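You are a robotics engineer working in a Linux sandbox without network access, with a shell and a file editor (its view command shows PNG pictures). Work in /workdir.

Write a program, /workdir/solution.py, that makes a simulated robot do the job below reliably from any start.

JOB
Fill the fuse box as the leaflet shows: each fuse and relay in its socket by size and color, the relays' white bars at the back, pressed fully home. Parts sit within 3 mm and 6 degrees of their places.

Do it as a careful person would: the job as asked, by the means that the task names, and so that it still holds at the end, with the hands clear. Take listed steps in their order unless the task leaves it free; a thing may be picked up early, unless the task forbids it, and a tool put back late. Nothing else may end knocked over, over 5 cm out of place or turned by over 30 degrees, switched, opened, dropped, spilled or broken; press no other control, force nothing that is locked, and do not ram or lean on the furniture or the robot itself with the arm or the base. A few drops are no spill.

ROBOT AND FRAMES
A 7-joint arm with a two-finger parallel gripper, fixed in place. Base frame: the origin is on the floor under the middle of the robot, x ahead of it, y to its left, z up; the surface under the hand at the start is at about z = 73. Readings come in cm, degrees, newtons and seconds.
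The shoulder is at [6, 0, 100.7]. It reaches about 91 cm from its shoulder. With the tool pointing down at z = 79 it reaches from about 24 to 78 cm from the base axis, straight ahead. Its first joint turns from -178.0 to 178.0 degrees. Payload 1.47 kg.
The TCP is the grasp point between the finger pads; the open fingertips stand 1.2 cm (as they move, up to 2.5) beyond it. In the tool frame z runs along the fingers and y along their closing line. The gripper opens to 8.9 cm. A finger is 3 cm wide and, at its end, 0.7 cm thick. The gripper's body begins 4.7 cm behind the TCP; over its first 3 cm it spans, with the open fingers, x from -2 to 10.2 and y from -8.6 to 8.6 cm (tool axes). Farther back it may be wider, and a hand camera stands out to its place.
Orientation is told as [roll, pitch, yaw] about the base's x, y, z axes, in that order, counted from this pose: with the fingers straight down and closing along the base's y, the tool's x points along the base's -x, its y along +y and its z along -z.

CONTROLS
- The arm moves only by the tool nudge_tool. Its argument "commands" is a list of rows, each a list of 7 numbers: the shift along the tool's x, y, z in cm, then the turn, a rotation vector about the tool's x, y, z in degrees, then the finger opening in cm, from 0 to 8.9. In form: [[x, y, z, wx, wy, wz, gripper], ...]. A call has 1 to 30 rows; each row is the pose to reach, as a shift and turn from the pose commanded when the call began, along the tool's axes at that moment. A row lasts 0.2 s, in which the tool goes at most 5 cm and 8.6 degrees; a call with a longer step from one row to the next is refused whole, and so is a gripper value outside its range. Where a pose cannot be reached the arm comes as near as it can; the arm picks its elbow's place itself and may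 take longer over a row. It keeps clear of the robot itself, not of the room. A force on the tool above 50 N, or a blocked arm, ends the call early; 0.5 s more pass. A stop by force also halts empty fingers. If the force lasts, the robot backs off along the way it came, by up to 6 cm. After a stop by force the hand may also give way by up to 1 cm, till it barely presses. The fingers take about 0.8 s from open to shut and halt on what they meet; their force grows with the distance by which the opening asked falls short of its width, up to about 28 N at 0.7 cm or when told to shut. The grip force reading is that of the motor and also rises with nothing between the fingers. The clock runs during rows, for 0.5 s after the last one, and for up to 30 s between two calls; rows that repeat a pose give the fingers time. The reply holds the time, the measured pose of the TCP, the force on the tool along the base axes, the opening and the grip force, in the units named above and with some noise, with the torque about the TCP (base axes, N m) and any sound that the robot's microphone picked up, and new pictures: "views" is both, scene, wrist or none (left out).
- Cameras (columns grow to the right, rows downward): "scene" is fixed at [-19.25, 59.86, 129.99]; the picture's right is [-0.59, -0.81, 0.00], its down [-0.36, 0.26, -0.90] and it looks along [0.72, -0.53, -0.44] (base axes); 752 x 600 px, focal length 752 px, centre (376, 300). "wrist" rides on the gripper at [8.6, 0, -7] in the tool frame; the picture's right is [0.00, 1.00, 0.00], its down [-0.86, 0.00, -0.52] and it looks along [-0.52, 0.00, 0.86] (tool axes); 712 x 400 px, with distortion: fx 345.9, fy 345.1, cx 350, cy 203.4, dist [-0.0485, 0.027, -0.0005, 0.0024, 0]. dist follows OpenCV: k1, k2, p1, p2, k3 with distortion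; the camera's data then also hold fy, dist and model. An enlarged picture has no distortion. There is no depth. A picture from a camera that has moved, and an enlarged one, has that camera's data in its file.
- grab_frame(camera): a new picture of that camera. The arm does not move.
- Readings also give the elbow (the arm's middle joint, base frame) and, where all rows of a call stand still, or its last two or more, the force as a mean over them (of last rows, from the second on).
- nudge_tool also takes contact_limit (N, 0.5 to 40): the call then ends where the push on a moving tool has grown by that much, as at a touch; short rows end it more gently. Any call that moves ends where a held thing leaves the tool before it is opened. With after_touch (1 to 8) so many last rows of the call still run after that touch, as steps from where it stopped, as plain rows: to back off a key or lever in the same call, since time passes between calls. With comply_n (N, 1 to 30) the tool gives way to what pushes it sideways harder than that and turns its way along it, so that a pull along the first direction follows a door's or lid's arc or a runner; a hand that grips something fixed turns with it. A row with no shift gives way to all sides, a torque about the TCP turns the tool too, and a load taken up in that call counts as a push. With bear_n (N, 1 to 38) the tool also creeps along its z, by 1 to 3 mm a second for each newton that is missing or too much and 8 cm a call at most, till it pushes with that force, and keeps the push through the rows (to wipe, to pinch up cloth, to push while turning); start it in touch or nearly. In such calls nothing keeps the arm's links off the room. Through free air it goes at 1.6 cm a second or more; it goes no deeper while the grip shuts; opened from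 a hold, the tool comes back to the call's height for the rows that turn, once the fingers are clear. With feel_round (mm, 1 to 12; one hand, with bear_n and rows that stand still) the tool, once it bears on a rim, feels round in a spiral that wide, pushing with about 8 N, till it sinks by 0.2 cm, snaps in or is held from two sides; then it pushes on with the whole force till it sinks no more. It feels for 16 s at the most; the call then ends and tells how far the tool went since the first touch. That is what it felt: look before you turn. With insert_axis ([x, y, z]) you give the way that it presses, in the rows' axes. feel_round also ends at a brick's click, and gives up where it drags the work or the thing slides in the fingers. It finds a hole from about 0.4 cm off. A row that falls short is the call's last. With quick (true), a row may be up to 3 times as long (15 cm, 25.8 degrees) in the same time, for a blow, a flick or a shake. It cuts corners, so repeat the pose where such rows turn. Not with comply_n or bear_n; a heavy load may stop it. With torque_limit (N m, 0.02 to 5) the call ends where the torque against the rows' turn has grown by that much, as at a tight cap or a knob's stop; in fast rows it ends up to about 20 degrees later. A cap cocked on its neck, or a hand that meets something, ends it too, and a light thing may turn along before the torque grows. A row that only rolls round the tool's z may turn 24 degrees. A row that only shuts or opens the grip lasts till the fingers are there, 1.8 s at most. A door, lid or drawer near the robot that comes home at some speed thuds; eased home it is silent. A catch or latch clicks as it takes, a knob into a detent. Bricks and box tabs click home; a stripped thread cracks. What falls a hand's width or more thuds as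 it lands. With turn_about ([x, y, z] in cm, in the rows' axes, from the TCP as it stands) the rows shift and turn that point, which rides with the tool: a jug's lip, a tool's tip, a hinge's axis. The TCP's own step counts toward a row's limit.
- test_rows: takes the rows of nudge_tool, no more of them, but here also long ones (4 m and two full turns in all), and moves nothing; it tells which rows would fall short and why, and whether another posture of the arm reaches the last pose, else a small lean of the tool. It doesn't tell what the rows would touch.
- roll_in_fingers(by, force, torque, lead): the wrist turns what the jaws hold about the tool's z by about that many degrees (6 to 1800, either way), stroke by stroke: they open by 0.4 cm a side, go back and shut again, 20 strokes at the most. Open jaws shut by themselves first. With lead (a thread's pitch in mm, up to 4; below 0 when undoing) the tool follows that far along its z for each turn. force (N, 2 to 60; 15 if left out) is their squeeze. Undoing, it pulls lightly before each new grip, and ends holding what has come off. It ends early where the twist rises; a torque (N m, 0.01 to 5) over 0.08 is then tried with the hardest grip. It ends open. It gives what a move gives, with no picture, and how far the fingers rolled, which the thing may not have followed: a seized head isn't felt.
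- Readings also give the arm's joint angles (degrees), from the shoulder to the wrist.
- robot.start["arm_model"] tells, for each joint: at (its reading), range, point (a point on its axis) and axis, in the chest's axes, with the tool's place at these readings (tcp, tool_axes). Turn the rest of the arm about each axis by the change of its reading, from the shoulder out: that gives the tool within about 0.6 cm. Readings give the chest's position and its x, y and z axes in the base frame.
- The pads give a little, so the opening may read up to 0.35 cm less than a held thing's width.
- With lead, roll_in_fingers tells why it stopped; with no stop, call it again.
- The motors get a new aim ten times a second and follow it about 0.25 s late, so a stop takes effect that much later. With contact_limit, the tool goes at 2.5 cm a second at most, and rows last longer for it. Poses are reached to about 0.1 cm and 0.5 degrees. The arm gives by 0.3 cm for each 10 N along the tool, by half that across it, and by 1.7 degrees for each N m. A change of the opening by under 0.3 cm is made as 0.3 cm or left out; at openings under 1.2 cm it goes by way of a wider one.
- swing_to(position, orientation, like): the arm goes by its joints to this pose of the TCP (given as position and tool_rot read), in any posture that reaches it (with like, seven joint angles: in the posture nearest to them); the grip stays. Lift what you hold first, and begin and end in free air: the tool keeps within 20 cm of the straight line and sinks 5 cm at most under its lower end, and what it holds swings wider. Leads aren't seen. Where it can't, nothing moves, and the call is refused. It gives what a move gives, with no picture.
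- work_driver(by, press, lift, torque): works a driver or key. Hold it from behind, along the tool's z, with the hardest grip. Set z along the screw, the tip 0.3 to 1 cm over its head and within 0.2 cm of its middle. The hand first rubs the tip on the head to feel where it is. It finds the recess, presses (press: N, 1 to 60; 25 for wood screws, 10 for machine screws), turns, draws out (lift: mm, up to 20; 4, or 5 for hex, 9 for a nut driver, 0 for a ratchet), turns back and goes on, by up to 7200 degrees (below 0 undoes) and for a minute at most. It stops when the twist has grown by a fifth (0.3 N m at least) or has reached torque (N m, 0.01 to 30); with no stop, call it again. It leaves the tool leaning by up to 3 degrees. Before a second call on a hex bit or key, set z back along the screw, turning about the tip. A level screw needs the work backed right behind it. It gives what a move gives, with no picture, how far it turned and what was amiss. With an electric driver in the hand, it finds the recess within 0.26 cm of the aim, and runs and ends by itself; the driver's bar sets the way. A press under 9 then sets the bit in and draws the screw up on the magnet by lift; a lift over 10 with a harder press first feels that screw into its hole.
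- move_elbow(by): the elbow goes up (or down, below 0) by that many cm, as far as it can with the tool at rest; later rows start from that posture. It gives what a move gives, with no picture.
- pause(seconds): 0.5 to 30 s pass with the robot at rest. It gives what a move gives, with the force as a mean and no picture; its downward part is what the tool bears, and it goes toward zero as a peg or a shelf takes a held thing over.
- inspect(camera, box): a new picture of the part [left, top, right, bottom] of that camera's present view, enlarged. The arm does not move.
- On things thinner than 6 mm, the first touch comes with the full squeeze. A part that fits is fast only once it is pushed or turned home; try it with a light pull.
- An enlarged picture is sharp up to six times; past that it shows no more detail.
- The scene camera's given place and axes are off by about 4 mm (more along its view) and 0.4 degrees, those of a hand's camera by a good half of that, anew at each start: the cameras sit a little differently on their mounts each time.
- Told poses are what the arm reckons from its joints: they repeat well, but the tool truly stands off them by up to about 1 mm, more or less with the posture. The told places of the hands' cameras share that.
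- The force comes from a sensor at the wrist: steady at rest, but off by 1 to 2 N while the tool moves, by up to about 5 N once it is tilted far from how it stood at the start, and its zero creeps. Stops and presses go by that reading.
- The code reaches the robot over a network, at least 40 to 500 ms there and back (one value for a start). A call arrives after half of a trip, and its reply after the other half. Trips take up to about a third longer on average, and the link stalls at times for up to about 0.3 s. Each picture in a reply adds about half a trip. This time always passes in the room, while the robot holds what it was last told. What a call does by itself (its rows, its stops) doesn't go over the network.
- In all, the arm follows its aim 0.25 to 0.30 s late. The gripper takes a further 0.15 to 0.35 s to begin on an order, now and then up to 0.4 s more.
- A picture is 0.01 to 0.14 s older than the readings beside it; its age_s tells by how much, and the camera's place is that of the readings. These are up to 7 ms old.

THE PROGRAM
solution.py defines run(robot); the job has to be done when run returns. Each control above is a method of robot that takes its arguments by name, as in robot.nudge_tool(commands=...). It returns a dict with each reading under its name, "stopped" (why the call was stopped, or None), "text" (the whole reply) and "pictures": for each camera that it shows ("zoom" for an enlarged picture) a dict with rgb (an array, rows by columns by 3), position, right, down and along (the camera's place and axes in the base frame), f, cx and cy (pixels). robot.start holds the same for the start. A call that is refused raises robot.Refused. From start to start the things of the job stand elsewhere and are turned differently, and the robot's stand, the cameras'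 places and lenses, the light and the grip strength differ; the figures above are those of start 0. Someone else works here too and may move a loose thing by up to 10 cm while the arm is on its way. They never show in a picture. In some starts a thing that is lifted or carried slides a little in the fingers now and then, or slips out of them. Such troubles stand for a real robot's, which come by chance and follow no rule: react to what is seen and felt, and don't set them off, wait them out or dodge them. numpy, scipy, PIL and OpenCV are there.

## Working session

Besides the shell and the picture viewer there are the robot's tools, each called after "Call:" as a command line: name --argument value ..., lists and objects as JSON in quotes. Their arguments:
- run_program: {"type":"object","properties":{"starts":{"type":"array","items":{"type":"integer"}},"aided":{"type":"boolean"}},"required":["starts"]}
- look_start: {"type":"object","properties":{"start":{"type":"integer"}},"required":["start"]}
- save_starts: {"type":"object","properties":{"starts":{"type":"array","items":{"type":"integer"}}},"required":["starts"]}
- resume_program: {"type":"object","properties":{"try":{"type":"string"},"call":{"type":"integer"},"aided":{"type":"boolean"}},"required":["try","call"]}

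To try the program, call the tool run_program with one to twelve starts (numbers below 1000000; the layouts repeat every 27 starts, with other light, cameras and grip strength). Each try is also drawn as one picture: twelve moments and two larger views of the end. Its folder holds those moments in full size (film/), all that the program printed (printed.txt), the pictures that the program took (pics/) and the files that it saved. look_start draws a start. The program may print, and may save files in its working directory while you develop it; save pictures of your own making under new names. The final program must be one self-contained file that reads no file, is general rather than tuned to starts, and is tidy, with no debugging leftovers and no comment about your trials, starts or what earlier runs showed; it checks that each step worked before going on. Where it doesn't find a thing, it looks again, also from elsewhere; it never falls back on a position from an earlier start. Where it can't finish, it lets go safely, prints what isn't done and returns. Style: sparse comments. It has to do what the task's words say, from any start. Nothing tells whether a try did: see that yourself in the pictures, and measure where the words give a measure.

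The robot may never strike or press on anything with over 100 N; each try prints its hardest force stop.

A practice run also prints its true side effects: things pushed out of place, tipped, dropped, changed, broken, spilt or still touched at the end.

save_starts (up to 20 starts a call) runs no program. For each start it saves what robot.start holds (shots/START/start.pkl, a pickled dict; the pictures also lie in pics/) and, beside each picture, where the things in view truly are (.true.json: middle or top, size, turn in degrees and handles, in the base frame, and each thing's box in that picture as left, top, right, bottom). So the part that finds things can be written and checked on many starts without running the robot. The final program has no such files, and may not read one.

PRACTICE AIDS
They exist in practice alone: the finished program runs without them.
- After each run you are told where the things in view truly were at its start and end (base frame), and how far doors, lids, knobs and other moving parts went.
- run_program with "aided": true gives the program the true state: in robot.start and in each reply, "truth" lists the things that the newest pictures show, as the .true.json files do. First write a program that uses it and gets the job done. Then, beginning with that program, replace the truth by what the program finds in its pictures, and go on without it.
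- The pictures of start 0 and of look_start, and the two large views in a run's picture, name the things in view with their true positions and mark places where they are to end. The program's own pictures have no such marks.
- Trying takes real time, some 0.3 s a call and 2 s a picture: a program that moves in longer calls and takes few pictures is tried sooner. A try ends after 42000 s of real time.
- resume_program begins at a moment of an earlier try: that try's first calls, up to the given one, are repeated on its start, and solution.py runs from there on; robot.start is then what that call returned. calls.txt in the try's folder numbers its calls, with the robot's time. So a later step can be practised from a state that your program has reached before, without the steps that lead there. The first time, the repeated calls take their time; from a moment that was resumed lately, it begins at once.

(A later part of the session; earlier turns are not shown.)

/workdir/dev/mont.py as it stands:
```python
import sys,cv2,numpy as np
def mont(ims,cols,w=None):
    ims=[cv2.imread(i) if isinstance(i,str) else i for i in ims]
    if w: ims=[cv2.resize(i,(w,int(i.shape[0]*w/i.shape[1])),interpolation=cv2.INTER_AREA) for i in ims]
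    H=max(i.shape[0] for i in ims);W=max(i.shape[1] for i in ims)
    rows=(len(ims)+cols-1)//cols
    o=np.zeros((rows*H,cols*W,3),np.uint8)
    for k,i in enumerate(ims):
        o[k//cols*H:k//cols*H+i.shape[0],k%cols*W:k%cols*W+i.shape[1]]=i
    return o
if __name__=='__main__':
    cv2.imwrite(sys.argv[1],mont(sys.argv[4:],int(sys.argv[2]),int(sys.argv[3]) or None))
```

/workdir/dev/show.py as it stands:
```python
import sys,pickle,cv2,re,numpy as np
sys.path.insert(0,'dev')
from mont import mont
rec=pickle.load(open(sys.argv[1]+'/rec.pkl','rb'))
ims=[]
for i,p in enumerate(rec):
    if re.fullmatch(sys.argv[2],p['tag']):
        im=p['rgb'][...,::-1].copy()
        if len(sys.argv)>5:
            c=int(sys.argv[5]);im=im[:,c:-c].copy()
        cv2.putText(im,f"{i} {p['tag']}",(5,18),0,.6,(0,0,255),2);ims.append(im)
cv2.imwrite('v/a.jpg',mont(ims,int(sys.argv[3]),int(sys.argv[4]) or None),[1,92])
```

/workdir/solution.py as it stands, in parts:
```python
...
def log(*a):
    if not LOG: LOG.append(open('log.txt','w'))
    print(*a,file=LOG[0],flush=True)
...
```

Call:
resume_program --try "007_start0" --call 50

```text
start 0: the program ran to its end; ended at 252 s after 79 calls; force stops 1, the hardest at 50 N; side effects: none; picture: runs/009_start0/film.png
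truly, at the start (base frame, cm): black large relay middle [48.9, -42.5, 74.4], turned 113.0 degrees; grey large relay middle [58.5, -34.3, 75.5], turned 90.0 degrees; grey large relay middle [58.5, 28.5, 75.5], turned 180.0 degrees; black large relay middle [64.1, 22.7, 75.5], turned 180.0 degrees; blue small relay middle [71.8, -21.5, 73.8], turned -83.0 degrees; black small relay middle [41.8, 31.8, 73.8], turned -17.0 degrees; blue small relay middle [79.3, -37.1, 73.8], turned 56.0 degrees; black small relay middle [64.1, 28.5, 75.5], turned 90.0 degrees; pink cartridge fuse middle [78.6, -25.1, 73.6], turned 94.0 degrees; green cartridge fuse middle [68.4, 40.5, 73.6], turned 155.0 degrees; red cartridge fuse middle [55.1, 45.6, 73.6], turned 69.0 degrees; pink cartridge fuse middle [63.6, 42.2, 73.6], turned 50.0 degrees; yellow cartridge fuse middle [39.0, 4.9, 73.6], turned 91.0 degrees; green cartridge fuse middle [62.6, 15.7, 73.6], turned -74.0 degrees; orange maxi fuse middle [48.3, -30.7, 73.4], turned 165.0 degrees; yellow maxi fuse middle [58.5, -22.7, 75.3], turned -90.0 degrees
truly, at the end (base frame, cm): black large relay middle [48.9, -42.5, 74.4], turned 113.0 degrees; grey large relay middle [57.7, -34.1, 75.5], turned 90.0 degrees; grey large relay middle [58.5, 28.5, 75.5], turned 180.0 degrees; black large relay middle [65.7, 7.8, 78.0], turned 180.0 degrees; blue small relay middle [71.8, -21.5, 73.8], turned -83.0 degrees; black small relay middle [41.8, 31.8, 73.8], turned -17.0 degrees; blue small relay middle [79.3, -37.1, 73.8], turned 56.0 degrees; black small relay middle [61.5, 2.5, 78.4], turned -180.0 degrees; pink cartridge fuse middle [78.6, -25.1, 73.6], turned 94.0 degrees; green cartridge fuse middle [68.4, 40.5, 73.6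], turned 155.0 degrees; red cartridge fuse middle [55.1, 45.6, 73.6], turned 69.0 degrees; pink cartridge fuse middle [63.6, 42.2, 73.6], turned 50.0 degrees; yellow cartridge fuse middle [57.7, -5.2, 78.2], turned -180.0 degrees; green cartridge fuse middle [62.6, 15.7, 73.6], turned -74.0 degrees; orange maxi fuse middle [47.7, -30.8, 73.4], turned 172.0 degrees; yellow maxi fuse middle [53.5, -8.5, 77.7], turned 0.0 degrees
```

```bash
cd /workdir; d=$(ls -d runs/*|tail -1); echo $d; cut -c1-550 $d/log.txt | sed 's/: the force on the tool.*\[\]//; s/, / /g; s/ \[\]//'; python3 dev/show.py $d '.*' 7 280 140
```

```text
runs/009_start0
touch 101.8 [65.82 7.86 82.73] [0.3 0.0 180.0] F [-0.1 -0.1 0.8] T [0.0 0.04 0.01] gap 0.0 22.6 j3 2.1 stopped in row 12
bear22 104.4 [65.82 7.82 82.62] [0.0 -0.4 180.0] F [-4.45 -0.69 18.12] T [-0.06 0.22 -0.02] gap 0.0 22.0 j3 2.3 
bear26 107.0 [65.79 7.81 82.24] [0.0 -0.2 180.0] F [-2.53 -0.71 24.13] T [0.04 0.1 0.0] gap 0.0 22.1 j3 2.2  ['heard: snap']
touch 111.5 [61.65 2.58 82.79] [0.2 -0.2 179.8] F [0.1 0.2 0.4] T [-0.03 0.06 0.0] gap 0.0 22.5 j3 1.2 stopped in row 5
feel 128.7 [61.64 2.52 82.73] [-0.1 0.5 -178.8] F [-0.71 0.15 7.97] T [0.03 0.03 -0.02] gap 0.0 23.2 j3 1.5  ['the tool went since the first touch: [-0.03 -0.07 -0.05]']
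go [  8. -20.  -0. 149.  -0.  51.   7.] [7.5 -20.5 0.9 149.2 0.3 51.2 7.4]
grip 139.1 [39.51 4.9 75.66] [0.0 -0.2 -178.8] F [0.32 0.08 0.32] T [-0.04 0.08 0.0] gap 1.67 27.8 j3 1.1 
go [  0. -12.  -0. 153.  -0.  39. -90.] [1.9 -12.4 -2.0 153.4 -0.6 39.0 -89.5]
laid 145.8 [40.05 -0.04 75.77] [0.0 0.1 -90.1] F [0.31 0.1 0.07] T [-0.05 0.05 0.0] gap 1.67 27.8 j3 -2.1 
go [ 32.  10.  -0. 136. -47.  79. 151.] [30.6 10.2 1.2 136.1 -47.3 78.9 151.3]
touch [40.05  1.52 75.64] 160.7 [40.06 1.5 75.61] [0.4 57.8 90.3] F [0.0 0.4 0.6] T [0.0 0.0 -0.02] gap 2.89 0.1 j3 0.0 stopped in row 8
grip 164.3 [40.06 1.49 75.62] [0.4 57.8 90.3] F [0.38 0.1 0.41] T [-0.04 0.0 -0.03] gap 1.67 27.7 j3 0.0 
cart home [57.75       -7.06120175 79.73684582]
go [-20.  23.  -0. 103.  32.  69.  55.] [-18.7 22.6 -1.2 103.0 32.3 69.7 54.6]
pre 172.6 [57.77 -7.07 80.99] [0.6 -32.0 89.7] F [0.48 0.02 0.25] T [-0.04 0.04 0.02] gap 1.67 27.6 j3 -0.6 
feel 181.5 [57.75 -7.36 80.11] [-0.2 -36.8 91.4] F [-1.17 -0.43 11.59] T [-0.1 0.05 -0.02] gap 1.73 27.9 j3 0.5 stopped in row 3: it sank and bears again or is held from two sides; the commanded pose is now the measured one ['the tool went since the first touch: [-0.07 -0.24 -0.62]']
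open 183.7 [57.75 -7.36 80.11] [-0.2 -36.8 91.4] F [0.37 0.23 0.51] T [-0.09 0.07 0.06] gap 2.48 0.1 j3 0.5 
go [ -35.   13.    0.  112.   -0.   55. -110.] [-36.9 13.5 1.6 111.5 -0.2 54.9 -110.2]
grip 196.1 [49.42 -30.44 77.19] [1.3 0.1 -104.7] F [4.87 -0.63 20.23] T [0.13 -0.14 -0.07] gap 0.0 22.1 j3 1.9  ['stops so far: 1 the hardest at 50 N']
go [  0. -12.  -0. 153.  -0.  39. -90.] [0.7 -12.6 -0.6 153.6 -0.4 38.9 -89.8]
laid 201.9 [40.0 -0.01 75.68] [0.0 0.0 -90.4] F [0.21 0.04 0.07] T [-0.05 0.02 0.0] gap 0.0 23.0 j3 -0.9  ['stops so far: 1 the hardest at 50 N']
go [ 32.  10.  -0. 136. -47.  79. 151.] [29.7 10.3 2.2 136.1 -47.3 79.2 151.8]
touch [40.    1.47 75.64] 216.8 [40.04 1.47 75.53] [0.1 58.1 89.7] F [0.0 0.2 0.7] T [-0.03 0.0 -0.03] gap 4.05 0.1 j3 0.8 stopped in row 9: the force on the tool changed by as much as was asked; the commanded pose now lies on the row's line as far along as the tool got ['stops so far: 1 the hardest at 50 N']
grip 220.7 [40.04 1.48 75.55] [0.1 58.1 89.7] F [-0.02 0.3 0.38] T [-0.04 0.01 -0.02] gap 0.0 19.8 j3 0.8  ['stops so far: 1 the hardest at 50 N']
omaxi home [53.5        10.60449579 79.76154026]
go [ 25.  18.  -0. 109. -31.  70. -50.] [23.8 18.2 1.5 109.0 -31.1 70.8 -49.8]
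pre 230.2 [53.49 10.64 81.22] [0.1 -32.0 -89.9] F [0.16 -0.03 -0.09] T [-0.01 0.06 -0.03] gap 0.0 19.8 j3 0.9  ['stops so far: 1 the hardest at 50 N']
feel 248.1 [53.33 10.24 80.06] [0.9 -31.9 -90.5] F [2.54 -0.79 7.38] T [-0.02 -0.09 -0.01] gap 0.0 19.1 j3 0.6  ['the tool went since the first touch: [-0.18 -0.45 0.0]' 'stops so far: 1 the hardest at 50 N']
open 250.9 [53.32 10.22 80.1] [1.0 -32.0 -90.6] F [0.63 -0.45 1.06] T [0.01 0.04 -0.01] gap 3.67 0.1 j3 0.7  ['stops so far: 1 the hardest at 50 N']
```

View /workdir/v/a.jpg

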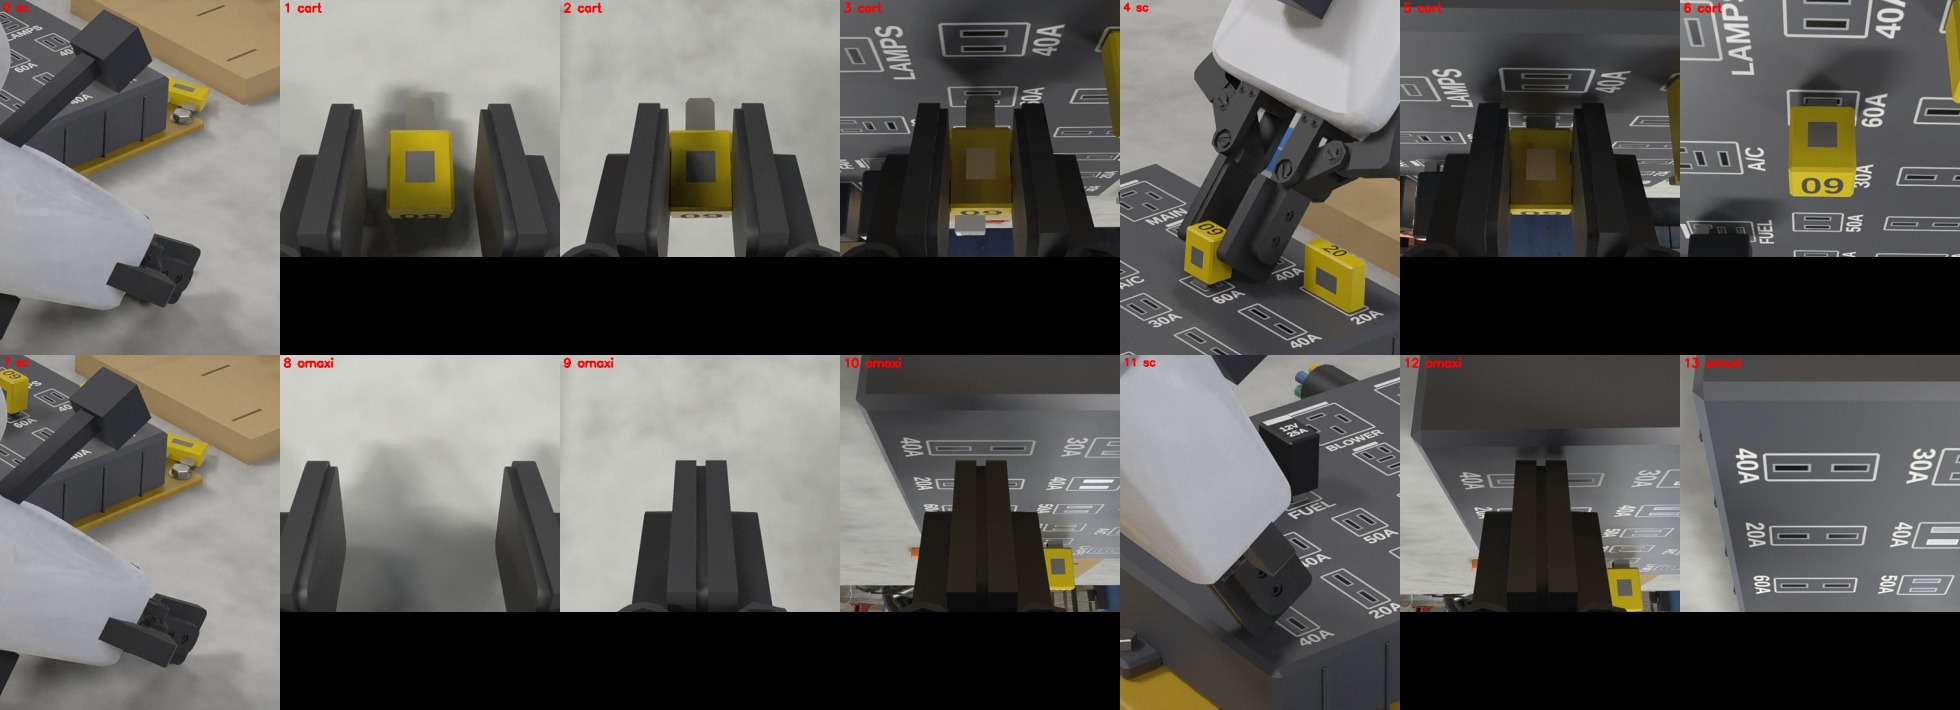

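```bash
cd /workdir; df -h . | tail -1
mkdir -p src; cat > src/a_geom.py <<'E'
"""Fills the fuse box with its relays and fuses. Lengths are in cm, poses are 4x4 matrices."""
import itertools
from dataclasses import dataclass

import cv2
import numpy as np
from scipy import ndimage
from scipy.optimize import least_squares
from scipy.spatial.transform import Rotation

# ---------------------------------------------------------------- geometry

X, Y, Z = np.eye(3)
CORNERS = np.array(list(itertools.product((-1.0, 1.0), repeat=3)))


def norm(v):
    return np.linalg.norm(v, axis=-1)


def unit(v):
    return v / np.maximum(norm(v), 1e-9)[..., None]


def turn(axis, degrees):
    return Rotation.from_rotvec(np.multiply.outer(np.radians(degrees), axis)).as_matrix()


def pose(rotation=np.eye(3), position=(0, 0, 0)):
    shape = np.broadcast_shapes(np.shape(rotation)[:-2], np.shape(position)[:-1])
    T = np.zeros(shape + (4, 4))
    T[..., :3, :3], T[..., :3, 3], T[..., 3, 3] = rotation, position, 1
    return T


def flat_pose(x, y, z, yaw):
    return pose(turn(Z, yaw), (x, y, z))


def yaw_of(T):
    return np.degrees(np.arctan2(T[1, 0], T[0, 0]))


def inv(T):
    return np.linalg.inv(T)


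def apply(T, points):
    points = np.asarray(points, float)
    if T.ndim == 2:
        return points @ T[:3, :3].T + T[:3, 3]
    return points @ np.swapaxes(T[..., :3, :3], -1, -2) + T[..., None, :3, 3]


def shifted(T, by):
    return pose(T[..., :3, :3], T[..., :3, 3] + by)


def angle_between(A, B):
    cosine = ((A[..., :3, :3] * B[..., :3, :3]).sum((-1, -2)) - 1) / 2
    return np.degrees(np.arccos(np.clip(cosine, -1, 1)))


def grid(*axes):
    return np.stack(np.meshgrid(*axes, indexing="ij"), -1).reshape(-1, len(axes))


def block(low, high, T=np.eye(4)):
    """A solid cuboid, as the pose of its middle and its half sizes."""
    low, high = np.asarray(low, float), np.asarray(high, float)
    return T @ pose(position=(low + high) / 2), np.abs(high - low) / 2


def placed(T, solids):
    return [(T @ S, half) for S, half in solids]


def distance(points, solids):
    """Signed distance from each point to the nearest solid."""
    points = np.asarray(points, np.float32)
    flat = np.ascontiguousarray(points.reshape(-1, 3).T)
    best = np.full(flat.shape[1], 99, np.float32)
    for T, half in solids:
        T = T.astype(np.float32)
        d = np.abs(T[:3, :3].T @ (flat - T[:3, 3:])) - half.astype(np.float32)[:, None]
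        best = np.minimum(best, np.sqrt((np.maximum(d, 0) ** 2).sum(0)) + np.minimum(d.max(0), 0))
    return best.reshape(points.shape[:-1])


def hidden(eye, points, solids):
    """Whether a solid lies between the eye and each point."""
    result = np.zeros(len(points), bool)
    for T, half in solids:
        start = ((eye - T[:3, 3]) @ T[:3, :3]).reshape(-1, 3).T
        ray = T[:3, :3].T @ (points - eye).T + 1e-9
        a, b = (-half[:, None] - start) / ray, (half[:, None] - start) / ray
        enter, leave = np.minimum(a, b).max(0), np.maximum(a, b).min(0)
        result |= (enter < leave) & (enter < 1) & (leave > 0)
    return result


E
cat > src/b_things.py <<'E'
# ---------------------------------------------------------------- the things

@dataclass(frozen=True)
class Kind:
    """A part's shape. Its origin lies under the middle of its body, with z up and the bar at +x."""
    name: str
    size: tuple
    pin: float
    blades: tuple  # x, y, width along x, width along y
    window: tuple = None

    @property
    def keyed(self):
        return self.window is None

    @property
    def middle(self):
        return Z * self.size[2] / 2

    @property
    def body(self):
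        return pose(position=self.middle), np.array(self.size) / 2

    @property
    def prongs(self):
        return [block((x - a / 2, y - b / 2, -self.pin), (x + a / 2, y + b / 2, 0))
                for x, y, a, b in self.blades]

    @property
    def solids(self):
        tips = np.concatenate([apply(T, CORNERS * half) for T, half in self.prongs])
        return [self.body, block(tips.min(0), tips.max(0))]


LARGE = Kind("large relay", (2.8, 2.8, 2.55), 1.15,
             ((0, 0.84, 0.63, 0.08), (0, -0.84, 0.63, 0.08),
              (0.84, 0, 0.08, 0.63), (-0.8, 0, 0.63, 0.08)))
SMALL = Kind("small relay", (2.3, 1.55, 2.6), 1.1,
             ((0.7, 0.45, 0.48, 0.08), (0.7, -0.45, 0.48, 0.08),
              (0, 0, 0.08, 0.63), (-0.75, 0, 0.08, 0.63)))
CARTRIDGE = Kind("cartridge fuse", (1.7, 1.3, 2.0), 1.1,
                 ((0, 0.36, 0.8, 0.08), (0, -0.36, 0.8, 0.08)), (0.75, 0.8))
MAXI = Kind("maxi fuse", (2.9, 0.9, 2.15), 1.25,
            ((0.815, 0, 0.8, 0.08), (-0.815, 0, 0.8, 0.08)), (1.3, 0.86))

# The leaflet's steps: the kind, its row's place on the box, the pitch, the colours from the left.
STEPS = ((LARGE, 6.2, 5.2, ("black", "grey", "grey", "black")),
         (SMALL, 2.0, 5.2, ("blue", "black", "blue", "black")),
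         (CARTRIDGE, -1.8, 3.4, ("pink", "green", "red", "pink", "yellow", "green")),
         (MAXI, -6.0, 3.4, ("orange", "yellow", "blue", "green", "orange", "yellow")))


@dataclass(eq=False)
class Socket:
    kind: Kind
    colour: str
    number: int
    place: np.ndarray


SOCKETS = [Socket(kind, colour, i + 1, np.array([x, pitch * ((len(colours) - 1) / 2 - i), 0]))
           for kind, x, pitch, colours in STEPS for i, colour in enumerate(colours)]

TABLE_GUESS = 73.0
BOX_HALF, BOX_HEIGHT = np.array([9.05, 11.0]), 4.2


E
cat > src/c_arm.py <<'E'
# ---------------------------------------------------------------- the arm

class Trouble(Exception):
    """A step did not work."""


class Chain:
    """The arm's kinematics, for many postures at a time."""

    def __init__(self, start):
        model, chest = start["arm_model"], np.array(start["chest position"])
        self.zero, self.range = np.radians(model["at"]), np.radians(model["range"])
        self.points, self.axes = np.array(model["point"]) + chest, unit(np.array(model["axis"]))
        rotation = Rotation.from_matrix(np.transpose(model["tool_axes"])).as_matrix()
        self.tool = pose(rotation, model["tcp"] + chest)

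    def forward(self, q):
        """The tool's poses, and each joint's point and axis."""
        T, points, axes = np.tile(np.eye(4), (len(q), 1, 1)), [], []
        for point, axis, angle in zip(self.points, self.axes, (q - self.zero).T):
            points.append(T[:, :3, :3] @ point + T[:, :3, 3])
            axes.append(T[:, :3, :3] @ axis)
            R = turn(axis, np.degrees(angle))
            T = T @ pose(R, point - R @ point)
        return T @ self.tool, np.stack(points, 1), np.stack(axes, 1)

    def solve(self, goals, q, rounds=30):
        """Postures near q that reach the goals, with the elbow up and the joints off their ends."""
        low = self.range[:, 0] + np.radians([15, 10, 15, 20, 18, 12, 20])
        high = self.range[:, 1] - np.radians([15, 10, 15, 15, 18, 30, 20])
        swivel = np.diag([0, 0, 1e-4, 0, 0, 0, 0])
        q = np.array(np.broadcast_to(q, (len(goals), 7)))
        for i in range(rounds):
            T, points, axes = self.forward(q)
            twist = Rotation.from_matrix(goals[:, :3, :3] @ T[:, :3, :3].swapaxes(1, 2)).as_rotvec()
            error = np.c_[(goals[:, :3, 3] - T[:, :3, 3]) / 25, twist]
            J = np.concatenate([np.cross(axes, T[:, None, :3, 3] - points) / 25, axes], 2)
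            over = np.clip(q, low, high) - q
            damping = 2e-4 + 0.05 * norm(error)[:, None] + 0.3 * (over != 0)
            A = J @ J.swapaxes(1, 2) + swivel + damping[:, None] * np.eye(7)
            b = J @ error[..., None] + (0.3 * over - q @ swivel)[..., None]
            step = np.linalg.solve(A, b)[..., 0]
            q += step / np.maximum(1, np.abs(step).max(1, keepdims=True) / 0.5)
        return q, norm(error) < 0.008

    def postures(self, goals):
        """Several postures for each goal, with a cost that is infinite where one falls short."""
        wrists = np.array([(0, 1, -2.1), (0, 1, 0), (0, 1, 2.1), (2, -0.8, -1.6), (2, -0.8, 1.6),
                           (-2, -0.8, -1.6), (-2, -0.8, 1.6)])
        many = np.repeat(goals, len(wrists), 0)
        away = many[:, :3, 3] - 22 * many[:, :3, 2] - self.points[0]
        q = np.zeros((len(many), 7))
        q[:, 0], q[:, 1], q[:, 3] = np.arctan2(away[:, 1], away[:, 0]), 0.4, 1.7
        q[:, 4:] = np.tile(wrists, (len(goals), 1))
        q, reached = self.solve(many, q)
        a = np.abs(np.degrees(q))
        cost = (a[:, 2] / 40 + np.maximum(a[:, 4] - 80, 0) / 50 + np.maximum(a[:, 6] - 125, 0) / 40
                + np.maximum(45 - a[:, 3], 0) / 15 + np.maximum(a[:, 3] - 150, 0) / 10)
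        return q.reshape(len(goals), -1, 7), np.where(reached, cost, np.inf).reshape(len(goals), -1)

    def links(self, q):
        """Points along the forearm and the wrist."""
        T, points, axes = self.forward(q)
        elbow, wrist = points[:, 3], points[:, 5]
        flange = T[:, :3, 3] - 24.7 * T[:, :3, 2]
        share = np.linspace(0, 1, 9)[:, None, None]
        return np.concatenate([elbow + share * (wrist - elbow), wrist - share * 20 * axes[:, 4],
                               wrist + share[::4] * (flange - wrist)]).swapaxes(0, 1)


def fingertip(gap):
    """How far the fingertips stand beyond the TCP."""
    return np.sqrt(5.5 ** 2 - (gap / 2 - 0.9) ** 2) - 3.0


def finger_solids(gap):
    tip, y = fingertip(gap), gap / 2
    shapes = (((-1.5, y, tip - 4.1), (1.5, y + 0.7, tip)),
              ((-0.8, y + 0.7, tip - 4.1), (0.8, y + 1.35, tip - 0.8)),
              ((-1.55, y + 0.2, tip - 7.2), (1.55, y + 1.7, tip - 3.9)),
              ((-0.9, y + 1.7, tip - 7.2), (0.9, y + 3.0, tip - 4.8)),
              ((-0.9, y + 3.0, tip - 9.0), (0.9, y + 4.3, tip - 6.0)))
    return [block(np.multiply(low, (1, side, 1)), np.multiply(high, (1, side, 1)))
            for low, high in shapes for side in (-1, 1)]


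def skin(solids, spacing):
    """Points all over the solids' faces."""
    points = []
    for T, half in solids:
        inside = grid(*[np.linspace(-1, 1, int(np.ceil(2 * h / spacing)) + 1) for h in half])
        points.append(apply(T, inside[np.abs(inside).max(1) == 1] * half))
    return np.concatenate(points)


PALM = np.concatenate([
    skin([block((-2.2, -5.2, -8), (2.2, 5.2, -4.7)), block((-5.8, -1.6, -12), (-3.6, 1.6, -8)),
          block((-1.2, -1.3, -2.5), (1.2, 1.3, 0.1), pose(turn(Y, -31), (8.6, 0, -7))),
          block((-7.5, -0.5, -2), (0, 0.5, -1), pose(turn(Y, -31), (8.6, 0, -7)))], 1.4),
    skin([block((-3.2, -5.2, -15), (3.2, 5.2, -8)), block((-3.6, -3.6, -28), (3.6, 3.6, -15))], 2.6)])


class Arm:
    """The robot's controls in terms of poses."""

    def __init__(self, robot):
        self.robot, self.chain = robot, Chain(robot.start)
        self.read(robot.start)
        self.opening = min(self.gap, 8.9)
        self.lens = np.zeros(9)
        self.frame = robot.grab_frame(camera="wrist")["pictures"]["wrist"]
        self.mount = inv(self.T) @ View(self.frame).T

    def read(self, reply):
        rotation = Rotation.from_euler("xyz", reply["tool_rot"], degrees=True).as_matrix()
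        self.T = pose(rotation @ np.diag([-1, 1, -1]), reply["position"])
        self.q, self.gap = np.radians(reply["joint angles"]), reply["finger_gap"]
        self.force, self.stopped = np.array(reply["wrist_force"]), reply["stopped"]
        self.heard = str(reply.get("heard") or "")

    @property
    def position(self):
        return self.T[:3, 3]

    def rows(self, rows, **options):
        commands = [[float(v) for v in (*row, self.opening)] for row in rows]
        self.read(self.robot.nudge_tool(commands=commands, **options))

    def line(self, goal, step=3.0, settle=0, **options):
        change = inv(self.T) @ goal
        row = np.r_[change[:3, 3], Rotation.from_matrix(change[:3, :3]).as_rotvec(degrees=True)]
        count = int(np.clip(np.ceil(max(norm(row[:3]) / step, norm(row[3:]) / 7)), 1, 30 - settle))
        self.rows([row * min(1, (i + 1) / count) for i in range(count + settle)], **options)

    def shift(self, by, **options):
        self.line(shifted(self.T, by), **options)

    def swing(self, goal, q):
        angles = Rotation.from_matrix(goal[:3, :3] @ np.diag([-1, 1, -1])).as_euler("xyz", degrees=True)
        self.read(self.robot.swing_to(position=goal[:3, 3].tolist(), orientation=angles.tolist(),
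                                      like=np.degrees(q).tolist()))

    def grip(self, opening):
        self.opening = opening
        self.rows(np.zeros((3, 6)))

    def rest(self):
        self.read(self.robot.pause(seconds=0.5))

    def camera_at(self, T):
        """The wrist camera as it would stand with the tool at T."""
        C = T @ self.mount
        told = dict(self.frame, right=C[:3, 0], down=C[:3, 1], along=C[:3, 2], position=C[:3, 3])
        return View(told, self.lens, placed(T, finger_solids(self.gap)))

    def picture(self):
        told = self.robot.grab_frame(camera="wrist")["pictures"]["wrist"]
        return View(told, self.lens, placed(self.T, finger_solids(self.gap)))

    def close_up(self, point, radius):
        camera = self.camera_at(self.T)
        size = camera.size
        share = np.clip(2 * radius * camera.f[0] / camera.depth(point) / size[1], 1 / 6, 1)
        half = size * share / 2
        middle = np.clip(camera.project(point), half, size - half)
        box = [int(round(v)) for v in (*(middle - half), *(middle + half))]
        told = self.robot.inspect(camera="wrist", box=box)["pictures"]["zoom"]
        return View(told, self.lens, camera.fingers, self.frame["f"])

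    def overview(self):
        return View(self.robot.grab_frame(camera="scene")["pictures"]["scene"])


E
cat > src/d_view.py <<'E'
# ---------------------------------------------------------------- pictures

class View:
    """A picture and its camera. The lens corrects the told place, axes, focal length and centre."""

    def __init__(self, told, lens=np.zeros(9), fingers=(), plain_f=None):
        self.told, self.rgb, self.fingers = told, told["rgb"], list(fingers)
        self.zoom = told["f"] / (plain_f or told["f"])
        self.size = np.array(self.rgb.shape[1::-1])
        self.dist = np.array(told["dist"] if told.get("dist") is not None else np.zeros(5), float)
        self.correct(lens)

    def correct(self, lens):
        told = self.told
        axes = Rotation.from_matrix(np.transpose([told["right"], told["down"], told["along"]]))
        error = Rotation.from_rotvec(lens[3:6], degrees=True)
        self.T = pose(axes.as_matrix(), told["position"]) @ pose(error.as_matrix(), lens[:3])
        self.eye = self.T[:3, 3]
        self.f = np.array([told["f"], told.get("fy") or told["f"]]) * (1 + lens[6] / 100)
        self.centre = np.array([told["cx"], told["cy"]]) - 0.5 + lens[7:] * self.zoom

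    def depth(self, points):
        return (points - self.eye) @ self.T[:3, 2]

    def project(self, points):
        local = (points - self.eye) @ self.T[:3, :3]
        depth = np.maximum(local[..., 2], 0.1)
        x, y = local[..., 0] / depth, local[..., 1] / depth
        if self.dist.any():
            k1, k2, p1, p2, k3 = self.dist
            x, y = np.clip(x, -1.6, 1.6), np.clip(y, -1.2, 1.2)
            r = x * x + y * y
            k = 1 + r * (k1 + r * (k2 + r * k3))
            x, y = (x * k + 2 * p1 * x * y + p2 * (r + 2 * x * x),
                    y * k + 2 * p2 * x * y + p1 * (r + 2 * y * y))
        return np.stack([x, y], -1) * self.f + self.centre

    def on_plane(self, pixels, z):
        flat = (np.reshape(pixels, (-1, 1, 2)) - self.centre) / self.f
        flat = cv2.undistortPoints(flat, np.eye(3), self.dist)[:, 0]
        rays = np.c_[flat, np.ones(len(flat))] @ self.T[:3, :3].T
        return self.eye + rays * (z - self.eye[2]) / np.minimum(rays[:, 2:], -1e-3)

    def shows(self, points, border=2):
        pixels = self.project(points)
        return ((pixels > border) & (pixels < self.size - 1 - border)).all(-1) & (self.depth(points) > 1)

    def sample(self, points, image=None):
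        """The colours at a two-dimensional array of points."""
        return cv2.remap(self.rgb if image is None else image, self.project(points).astype(np.float32),
                         None, cv2.INTER_LINEAR, borderMode=cv2.BORDER_REPLICATE).astype(np.float32)

    def cover(self, solids, grow=0.0):
        """The pixels that the solids cover."""
        mask = np.zeros(self.rgb.shape[:2], np.uint8)
        for T, half in solids:
            points = skin([(T, half + grow)], 6)
            pixels = self.project(points[self.depth(points) > 0.5])
            if len(pixels) > 2:
                hull = cv2.convexHull(np.clip(pixels * 8, -8e4, 8e4).astype(np.int32))
                cv2.fillConvexPoly(mask, hull, 1, shift=3)
        return mask > 0


def sheet(T, half, scale):
    """A raster of points on the xy plane of T, with rows along x."""
    nx, ny = np.round(np.multiply(half, scale)).astype(int)
    points = grid(np.arange(-nx, nx + 1) / scale, np.arange(-ny, ny + 1) / scale, [0])
    return apply(T, points).reshape(2 * nx + 1, 2 * ny + 1, 3)


def blur(image, sigma):
    return cv2.GaussianBlur(np.asarray(image, np.float32), (0, 0), sigma)


def summit(scores):
    """The highest score and its offset from the middle of the array, to a fraction of a cell."""
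    at = np.unravel_index(scores.argmax(), scores.shape)
    offset = at - (np.array(scores.shape) - 1) / 2
    for axis, (line, i) in enumerate(((scores[:, at[1]], at[0]), (scores[at[0]], at[1]))):
        if 0 < i < len(line) - 1:
            a, b, c = line[i - 1:i + 2]
            offset[axis] += 0.5 * (a - c) / min(a - 2 * b + c, -1e-9)
    return scores[at], offset


# ---------------------------------------------------------------- finding the box

def socket_marks(kind, points, soft):
    """How light the print round a socket is at these points of its frame."""
    def inside(x, y, a, b):
        d = np.maximum(np.abs(points[..., 0] - x) - a / 2, np.abs(points[..., 1] - y) - b / 2)
        return np.clip(0.5 - d / soft, 0, 1)

    a, b, _ = kind.size
    marks = inside(0, -0.02, a + 0.3, b + 0.3) - inside(0, -0.02, a + 0.14, b + 0.14)
    if kind.keyed:
        marks += inside(a / 2 + 0.3, 0, 0.22, b - 0.28)
    for x, y, a, b in kind.blades:
        marks += 0.6 * inside(x, y, a + 0.27, b + 0.27) - 0.8 * inside(x, y, a + 0.12, b + 0.12)
    return marks.astype(np.float32)


def find_box(view, z):
    """The pose of the box's top in one picture, and how well it matches."""
    def band(image):
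        return blur(image, 1.0) - blur(image, 4.0)

    scale = 4
    points = sheet(np.eye(4), (16, 16), scale)
    drawing = np.where((np.abs(points[..., :2]) < BOX_HALF).all(-1), 0, 0.3)
    for socket in SOCKETS:
        local = points - socket.place
        label = (np.abs(local[..., 0] + socket.kind.size[0] / 2 + 0.6) < 0.3) & (np.abs(local[..., 1]) < 0.8)
        drawing += socket_marks(socket.kind, local, 1 / scale) + 0.4 * label
    area = flat_pose(60, 0, z, 0)
    points = sheet(area, (48, 70), 2 * scale)
    image = cv2.pyrDown(np.log(view.sample(points).mean(-1) + 30))
    image = np.clip(band(image), -0.1, 0.1) * view.shows(points[::2, ::2])
    image += np.random.default_rng(0).normal(0, 0.01, image.shape).astype(np.float32)
    found = []
    for yaw in range(-180, 180, 3):
        template = band(ndimage.rotate(drawing, yaw, reshape=False, order=1, mode="nearest"))
        scores = cv2.matchTemplate(image, np.clip(template, -0.08, 0.08), cv2.TM_CCORR_NORMED)
        score, offset = summit(scores)
        found.append((score, area @ flat_pose(*offset / scale, 0, yaw)))
    return max(found, key=lambda item: item[0])


def sight_sockets(view, box, sockets, reach, blockers=()):
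    """The sockets that the picture shows: their places on the box and their pixels."""
    places, pixels, scale = [], [], 30
    for socket in sockets:
        T, half = box @ pose(position=socket.place), np.array(socket.kind.size[:2]) / 2 + 0.28
        rim = sheet(T, half, 1).reshape(-1, 3)
        if not view.shows(rim).all() or hidden(view.eye, rim, view.fingers + list(blockers)).mean() > 0.2:
            continue
        template = blur(socket_marks(socket.kind, sheet(np.eye(4), half, scale), 1 / scale), 1.0)
        image = view.sample(sheet(T, half + reach, scale)).mean(-1)
        score, offset = summit(cv2.matchTemplate(image, template, cv2.TM_CCOEFF_NORMED))
        if score > 0.55:
            places.append(socket.place)
            pixels.append(view.project(apply(T, (*offset / scale, 0))))
    return np.reshape(places, (-1, 3)), np.reshape(pixels, (-1, 2))


def calibrate(views, box, lens, reach):
    """The box's pose and the camera's errors that best explain the sockets in all the views."""
    sights = [sight_sockets(view, box, SOCKETS, reach) for view in views]
    if sum(len(places) for places, _ in sights) < 6 * len(views):
        raise Trouble("the box's sockets are not in view")
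    spread = np.array([0.3, 0.3, 0.3, 0.3, 0.3, 0.3, 1.0, 1.0, 1.0])

    def misfit(v):
        errors = [0.03 * v[4:] / spread, [0.03 * (v[2] - box[2, 3])]]
        for view, (places, pixels) in zip(views, sights):
            view.correct(v[4:])
            points = apply(flat_pose(*v[:4]), places)
            errors.append(((view.project(points) - pixels) * view.depth(points)[:, None] / view.f).ravel())
        return np.concatenate(errors)

    best = least_squares(misfit, np.r_[box[:3, 3], yaw_of(box), lens], loss="soft_l1", f_scale=0.03).x
    if np.median(np.abs(misfit(best))) > 0.06:
        raise Trouble("the box's sockets do not fit its shape")
    return flat_pose(*best[:4]), best[4:]


E
cat > dev/build.sh <<'E'
#!/bin/bash
# build.sh [extra dev files]: concatenates src into dev/core.py and solution.py
cd /workdir; cat src/*.py > dev/core.py; cat dev/core.py "$@" > solution.py
E
chmod +x dev/build.sh; dev/build.sh
cat > dev/t1.py <<'E'
import sys,pickle,time;sys.path.insert(0,'dev')
from core import *
np.set_printoptions(precision=3,suppress=True,linewidth=200)
rec=pickle.load(open('runs/005_start0/rec.pkl','rb'))
for name,V in (('zoom',[View(p,plain_f=345.9) for p in rec if p['tag'][:4] in('boxz','boxq')]),('plain',[View(p) for p in rec if p['tag'][:3]=='box' and p['tag'][3].isdigit()])):
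    box=flat_pose(59.5,0,77.2,0);lens=np.zeros(9)
    for r in(.8,.3):
        box,lens=calibrate(V,box,lens,r)
    print(name,box[:3,3],yaw_of(box),lens)
    for v in V:
        pl,px=sight_sockets(v,box,SOCKETS,.3);e=apply(inv(box),v.on_plane(px,box[2,3]))-pl
        if len(pl)>8:print(len(pl),e.mean(0),e.std(0))
    if name=='zoom':
        pl,px=sight_sockets(V[0],box,SOCKETS,.3);print((apply(inv(box),V[0].on_plane(px,box[2,3]))-pl)[:,:2].T)
for s in range(27):
    st=pickle.load(open(f'shots/{s}/start.pkl','rb'));o=[]
    for c in('scene','wrist'):
        t=time.time();sc,T=find_box(View(st['pictures'][c]),77.2);o+=['%.2f %.1f %.1f %d |'%(sc,*T[:2,3],yaw_of(T))]
    print(s,*o,end='\n' if s%2 else '    ')
print(time.time()-t)
E
python3 dev/t1.py
```

```text
/dev/vda        252G  1.6G   80G   2% /
zoom [59.507 -0.03  77.265] -0.05542449518069852 [ 0.131 -0.04   0.149  0.029 -0.006  0.014  0.308  1.291  0.468]
14 [ 0.003 -0.01   0.   ] [0.005 0.003 0.   ]
14 [0.003 0.007 0.   ] [0.007 0.007 0.   ]
14 [-0.004  0.018  0.   ] [0.008 0.005 0.   ]
13 [0.009 0.009 0.   ] [0.005 0.004 0.   ]
11 [ 0.006 -0.011  0.   ] [0.004 0.013 0.   ]
[[ 0.003  0.006  0.01   0.015  0.002  0.006  0.006  0.009 -0.003 -0.003 -0.002 -0.001 -0.001 -0.001]
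 [-0.014 -0.009 -0.009 -0.015 -0.015 -0.008 -0.007 -0.01  -0.015 -0.009 -0.008 -0.006 -0.008 -0.012]]
plain [59.535 -0.04  77.235] -0.05421003035997247 [-0.027 -0.047  0.227 -0.     0.096  0.032  0.156 -0.252  0.305]
20 [-0.011  0.011  0.   ] [0.006 0.007 0.   ]
20 [0.003 0.006 0.   ] [0.007 0.005 0.   ]
16 [ 0.006 -0.01   0.   ] [0.011 0.011 0.   ]
18 [-0.002 -0.004  0.   ] [0.004 0.004 0.   ]
14 [ 0.009 -0.009  0.   ] [0.005 0.008 0.   ]
0 0.44 57.4 2.1 0 | 0.48 59.7 -0.2 0 |    1 0.46 66.7 -2.2 0 | 0.21 86.5 -18.1 96 |
2 0.30 59.6 -0.9 0 | 0.49 59.5 0.2 0 |    3 0.39 64.8 -4.5 0 | 0.21 62.1 -2.5 -177 |
4 0.37 58.6 -0.7 0 | 0.28 59.3 -0.1 0 |    5 0.32 64.0 -5.1 0 | 0.42 64.3 -4.9 0 |
6 0.23 48.2 -54.0 0 | 0.47 59.6 4.9 0 |    7 0.24 63.7 -0.1 0 | 0.23 64.7 0.0 0 |
8 0.53 60.9 -1.2 0 | 0.21 86.9 -21.5 -171 |    9 0.22 56.1 -36.2 3 | 0.46 59.8 -4.8 0 |
10 0.44 64.8 -6.6 0 | 0.39 64.9 -5.0 0 |    11 0.40 65.0 -1.7 0 | 0.35 64.5 -0.0 0 |
12 0.49 60.1 6.5 0 | 0.26 60.0 4.7 0 |    13 0.28 67.8 -1.0 0 | 0.30 70.1 -0.2 0 |
14 0.25 69.7 -7.3 0 | 0.20 78.5 -8.0 36 |    15 0.33 59.6 -4.6 0 | 0.24 58.8 4.0 0 |
16 0.45 64.5 10.5 0 | 0.23 65.2 10.6 0 |    17 0.22 58.4 -26.2 -180 | 0.37 59.4 -5.2 0 |
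18 0.29 69.4 0.0 0 | 0.48 69.6 -0.3 0 |    19 0.46 60.3 -1.8 0 | 0.22 58.9 3.5 3 |
20 0.44 59.6 25.0 0 | 0.26 59.0 35.3 0 |    21 0.31 59.0 0.6 0 | 0.31 59.6 0.1 0 |
22 0.42 65.2 0.4 0 | 0.25 64.7 0.5 0 |    23 0.38 59.2 -9.4 0 | 0.19 64.8 -9.8 -150 |
24 0.35 64.5 0.1 0 | 0.21 64.1 10.5 0 |    25 0.40 61.8 6.7 0 | 0.45 59.5 5.1 0 |
26 0.37 58.9 -3.9 0 | 0.20 78.8 -52.5 141 |    0.4036257266998291
```

```bash
cd /workdir; cat > dev/recorder.py <<'E'


# ---- dev: recorder
import pickle as _pk, time as _time
_LOG = []
def log(*a):
    if not _LOG: _LOG.append(open('log.txt', 'w')); np.set_printoptions(precision=2, suppress=True, linewidth=200)
    print(*a, file=_LOG[0], flush=True)
class Rec:
    def __init__(s, robot):
        s.robot, s.start, s.Refused, s.n, s.tag = robot, robot.start, robot.Refused, 0, ''
        s.f = open('calls.pkl', 'wb'); s.put('start', {}, robot.start)
    def put(s, name, k, r):
        r = dict(r); r['pictures'] = {c: {a: b for a, b in p.items() if a != 'rgb'} for c, p in r.get('pictures', {}).items()}
        s.last = r
        _pk.dump((s.n, name, k, r, s.tag), s.f); s.f.flush()
    def __getattr__(s, name):
        def call(**k):
            s.n += 1
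            try:
                r = getattr(s.robot, name)(**k)
            except s.Refused as e:
                s.put(name, k, {'refused': str(e)}); log('   REFUSED', s.n, name, str(e)[:100]); raise
            s.put(name, k, r); return r
        return call
E
cat > dev/collect.py <<'E'
def run(robot):
    robot = Rec(robot); arm = Arm(robot)
    def aim(eye, at, rolls=(0, 180)):
        z = unit(np.array(at, float) - eye); x = unit(Y - z * (z @ Y)); C = np.c_[x, np.cross(z, x), z]
        return np.array([pose(C @ turn(Z, r), eye) @ inv(arm.mount) for r in rolls])
    def go(G):
        q, c = arm.chain.postures(G); c = c + .2 * np.abs(q - arm.q).max(-1)
        for k in np.argsort(c.ravel())[:6]:
            i, j = np.unravel_index(k, c.shape)
            if c[i, j] < 99:
                try:
                    arm.swing(G[i], q[i, j]); arm.rest(); log(np.degrees(q[i, j]).round(), np.degrees(arm.q - q[i, j]).round(), arm.stopped); return True
                except robot.Refused: pass
        log('no way', G[0, :3, 3]); return False
    arm.opening = 0; arm.shift(Z * 4, settle=3)
    for y in (0, 25, -25):
        go(aim(np.array([50., y, 116]), [58, y, 77])); robot.tag = 'first'; v = arm.picture()
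        s, box = find_box(v, 77.2); log(s, box[:3, 3])
        if s > .35: break
    B = lambda *p: apply(box, p)
    robot.tag = 'leaf'
    for y in (-12, 12):
        go(aim(B(-8, y, 34), B(26, 0, 8))); arm.picture(); arm.close_up(B(26, 0, 8), 17)
    robot.tag = 'cal'
    for eye, at, rolls in (((-3, 0, 30), (0, 0, 0), (180,)), ((5, 0, 17), (-3, 0, 0), (180,)), ((-2, 15, 13), (-2, -1, 0), None), ((-2, -15, 13), (-2, 1, 0), None), ((-12, 0, 16), (1, 0, 0), (0,))):
        G = aim(B(*eye), B(*at), rolls or (90, -90))
        if rolls is None: G = G[[G[:, 2, 2].argmin()]]
        go(G); arm.picture(); arm.close_up(B(*at), 6)
    for x, dx in ((-17, 0), (3, 12)):
        for y in np.array([-39, -15, 15, 39]) * np.sign(x):
            if not go(aim(B(x, y, 27), B(x + dx, y, -4.2))): continue
            robot.tag = 'survey'; v = arm.picture()
            for t in robot.last['truth']:
                c = np.array(t['centre'])
                if ('relay' in t['name'] or t['name'].endswith('fuse')) and v.shows(c, 20) and not hidden(v.eye, c[None], v.fingers)[0] and abs(c[1] - v.eye[1]) < 21:
                    robot.tag = ('part', t); arm.close_up(c, 3.3)
E
dev/build.sh dev/recorder.py dev/collect.py
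```

```text
(no output)
```

Call:
run_program --starts '[1,18]' --aided true

```text
start 1: the program ran to its end; ended at 83 s after 76 calls; force stops 0; side effects: none; picture: runs/010_start1/film.png
truly, at the start (base frame, cm): black large relay middle [44.9, -37.3, 74.4], turned -169.0 degrees; grey large relay middle [67.5, -42.9, 74.4], turned 140.0 degrees; grey large relay middle [63.5, 28.5, 75.5], turned -180.0 degrees; black large relay middle [73.8, 15.9, 74.4], turned -174.0 degrees; blue small relay middle [69.1, -22.7, 75.5], turned 180.0 degrees; black small relay middle [57.9, 31.4, 75.5], turned 90.0 degrees; blue small relay middle [69.1, -34.3, 75.5], turned -90.0 degrees; black small relay middle [86.1, 25.0, 73.8], turned 61.0 degrees; pink cartridge fuse middle [75.1, -27.7, 73.6], turned -33.0 degrees; green cartridge fuse middle [82.5, 31.8, 73.6], turned -146.0 degrees; red cartridge fuse middle [57.9, 37.2, 75.3], turned -90.0 degrees; pink cartridge fuse middle [63.5, 34.3, 75.3], turned 90.0 degrees; yellow cartridge fuse middle [43.7, 17.8, 73.6], turned 84.0 degrees; green cartridge fuse middle [51.8, 4.5, 73.6], turned -40.0 degrees; orange maxi fuse middle [46.9, -30.8, 73.4], turned -77.0 degrees; yellow maxi fuse middle [63.5, -22.7, 75.3], turned -90.0 degrees
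truly, at the end (base frame, cm): black large relay middle [44.9, -37.3, 74.4], turned -169.0 degrees; grey large relay middle [67.5, -42.9, 74.4], turned 140.0 degrees; grey large relay middle [63.5, 28.5, 75.5], turned -180.0 degrees; black large relay middle [73.8, 15.9, 74.4], turned -174.0 degrees; blue small relay middle [69.1, -22.7, 75.5], turned 180.0 degrees; black small relay middle [57.9, 31.4, 75.5], turned 90.0 degrees; blue small relay middle [69.1, -34.3, 75.5], turned -90.0 degrees; black small relay middle [86.1, 25.0, 73.8], turned 61.0 degrees; pink cartridge fuse middle [75.1, -27.7, 73.6], turned -33.0 degrees; green cartridge fuse middle [82.5, 31.8, 73.6], turned -146.0 degrees; red cartridge fuse middle [57.9, 37.2, 75.3], turned -90.0 degrees; pink cartridge fuse middle [63.5, 34.3, 75.3], turned 90.0 degrees; yellow cartridge fuse middle [43.7, 17.8, 73.6], turned 84.0 degrees; green cartridge fuse middle [51.8, 4.5, 73.6], turned -40.0 degrees; orange maxi fuse middle [46.9, -30.8, 73.4], turned -77.0 degrees; yellow maxi fuse middle [63.5, -22.7, 75.3], turned -90.0 degrees

start 18: the program ran to its end; ended at 75 s after 74 calls; force stops 0; side effects: none; picture: runs/010_start18/film.png
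truly, at the start (base frame, cm): black large relay middle [62.1, -42.0, 75.5], turned -179.0 degrees; grey large relay middle [67.7, -39.0, 75.5], turned 91.0 degrees; grey large relay middle [68.5, 28.5, 75.5], turned 180.0 degrees; black large relay middle [90.0, 17.7, 74.4], turned -95.0 degrees; blue small relay middle [76.4, -17.7, 73.8], turned 42.0 degrees; black small relay middle [60.5, 28.2, 75.6], turned 0.0 degrees; blue small relay middle [82.3, -31.3, 73.8], turned 157.0 degrees; black small relay middle [83.0, 30.7, 73.8], turned -111.0 degrees; pink cartridge fuse middle [84.6, -17.0, 73.6], turned -48.0 degrees; green cartridge fuse middle [80.6, 36.5, 73.6], turned 111.0 degrees; red cartridge fuse middle [49.0, 25.1, 73.6], turned 111.0 degrees; pink cartridge fuse middle [65.6, 47.1, 73.6], turned 79.0 degrees; yellow cartridge fuse middle [56.6, 14.2, 73.6], turned 132.0 degrees; green cartridge fuse middle [68.5, 22.7, 75.3], turned -90.0 degrees; orange maxi fuse middle [62.1, -36.2, 75.3], turned -89.0 degrees; yellow maxi fuse middle [66.6, -20.3, 73.4], turned -179.0 degrees
truly, at the end (base frame, cm): black large relay middle [62.1, -42.0, 75.5], turned -179.0 degrees; grey large relay middle [67.7, -39.0, 75.5], turned 91.0 degrees; grey large relay middle [68.5, 28.5, 75.5], turned 180.0 degrees; black large relay middle [90.0, 17.7, 74.4], turned -95.0 degrees; blue small relay middle [76.4, -17.7, 73.8], turned 42.0 degrees; black small relay middle [60.5, 28.2, 75.6], turned 0.0 degrees; blue small relay middle [82.3, -31.3, 73.8], turned 157.0 degrees; black small relay middle [83.0, 30.7, 73.8], turned -111.0 degrees; pink cartridge fuse middle [84.6, -17.0, 73.6], turned -48.0 degrees; green cartridge fuse middle [80.6, 36.5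, 73.6], turned 111.0 degrees; red cartridge fuse middle [49.0, 25.1, 73.6], turned 111.0 degrees; pink cartridge fuse middle [65.6, 47.1, 73.6], turned 79.0 degrees; yellow cartridge fuse middle [56.6, 14.2, 73.6], turned 132.0 degrees; green cartridge fuse middle [68.5, 22.7, 75.3], turned -90.0 degrees; orange maxi fuse middle [62.1, -36.2, 75.3], turned -89.0 degrees; yellow maxi fuse middle [66.6, -20.3, 73.4], turned -179.0 degrees
```

```bash
cd /workdir; ls runs; d=$(ls -d runs/*|tail -1); cat $d/log.txt; ls $d/pics | grep -c png; tail -3 $d/calls.txt; ls $d/pics | tail -2
```

```text
002_start1
004_start0
005_start0
006_start0
007_start0
008_start0
009_start0
010_start1
010_start18
[ -0. -37.   0. 155.  -0.  20.   0.] [ 1. -0. -1.  0. -1. -0.  1.] None
0.49482116 [68.95  0.02 77.2 ]
[-25.  27.   0. 125. -44. -64.  28.] [ 51.  24. -66.  -6.  12. -22.  36.] None
[ 25.  27.  -0. 125.  44. -64. -28.] [ 1.  0. -0.  0.  0.  0. -0.] None
[ -0.   2.  -0. 131.  -0.  10.   0.] [ 3. -0. -3.  0.  1. -0. -1.] None
[-0. 27. -0. 99. -0. 47.  0.] [-0. -0.  0.  0. -0. -0. -0.] None
[ 11.  36.  -0.  84. -22.  65. -69.] [ 0.  0. -0.  0. -0. -0.  0.] None
[-11.  36.   0.  85.  21.  65.  69.] [ 2.  0. -2. -0.  1.  0. -1.] None
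[ 46.  39. -56.  99.  41.  55. 155.] [-1. -1.  1.  0. -1. -0.  1.] None
[ 48.  10.  -0. 117. -39.  38.  77.] [ 1. -0. -1.  0.  0. -1. -0.] None
[ 20. -16.   0. 150. -32.  20.  48.] [-0. -0.  0. -0.  1.  0. -1.] None
[-20. -16.  -0. 150.  32.  20. -48.] [ 1. -0. -2. -0. -1.  0.  1.] None
[-48.  10.   0. 117.  39.  38. -77.] [ 2. -0. -2.  0.  0. -0. -0.] None
[-34.  41.   0.  81.  68.  28. -88.] [-1. -0.  1.  1. -1. -1.  0.] None
[  -9.   25.    0.  104.   96.    7. -102.] [ 0.  0. -0. -0.  0. -0. -0.] None
[ 26.  31.  -0.  99.  92. -20. -76.] [-2.  0.  2. -0. -0. -1. -0.] None
[ 34.  40.  -0.  81. -68.  28.  88.] [ 1. -0. -1.  0.  1. -0. -0.] None
43
72 74.0 s grab_frame
73 74.3 s inspect
74 74.5 s inspect
087_zoom.json
087_zoom.png
```

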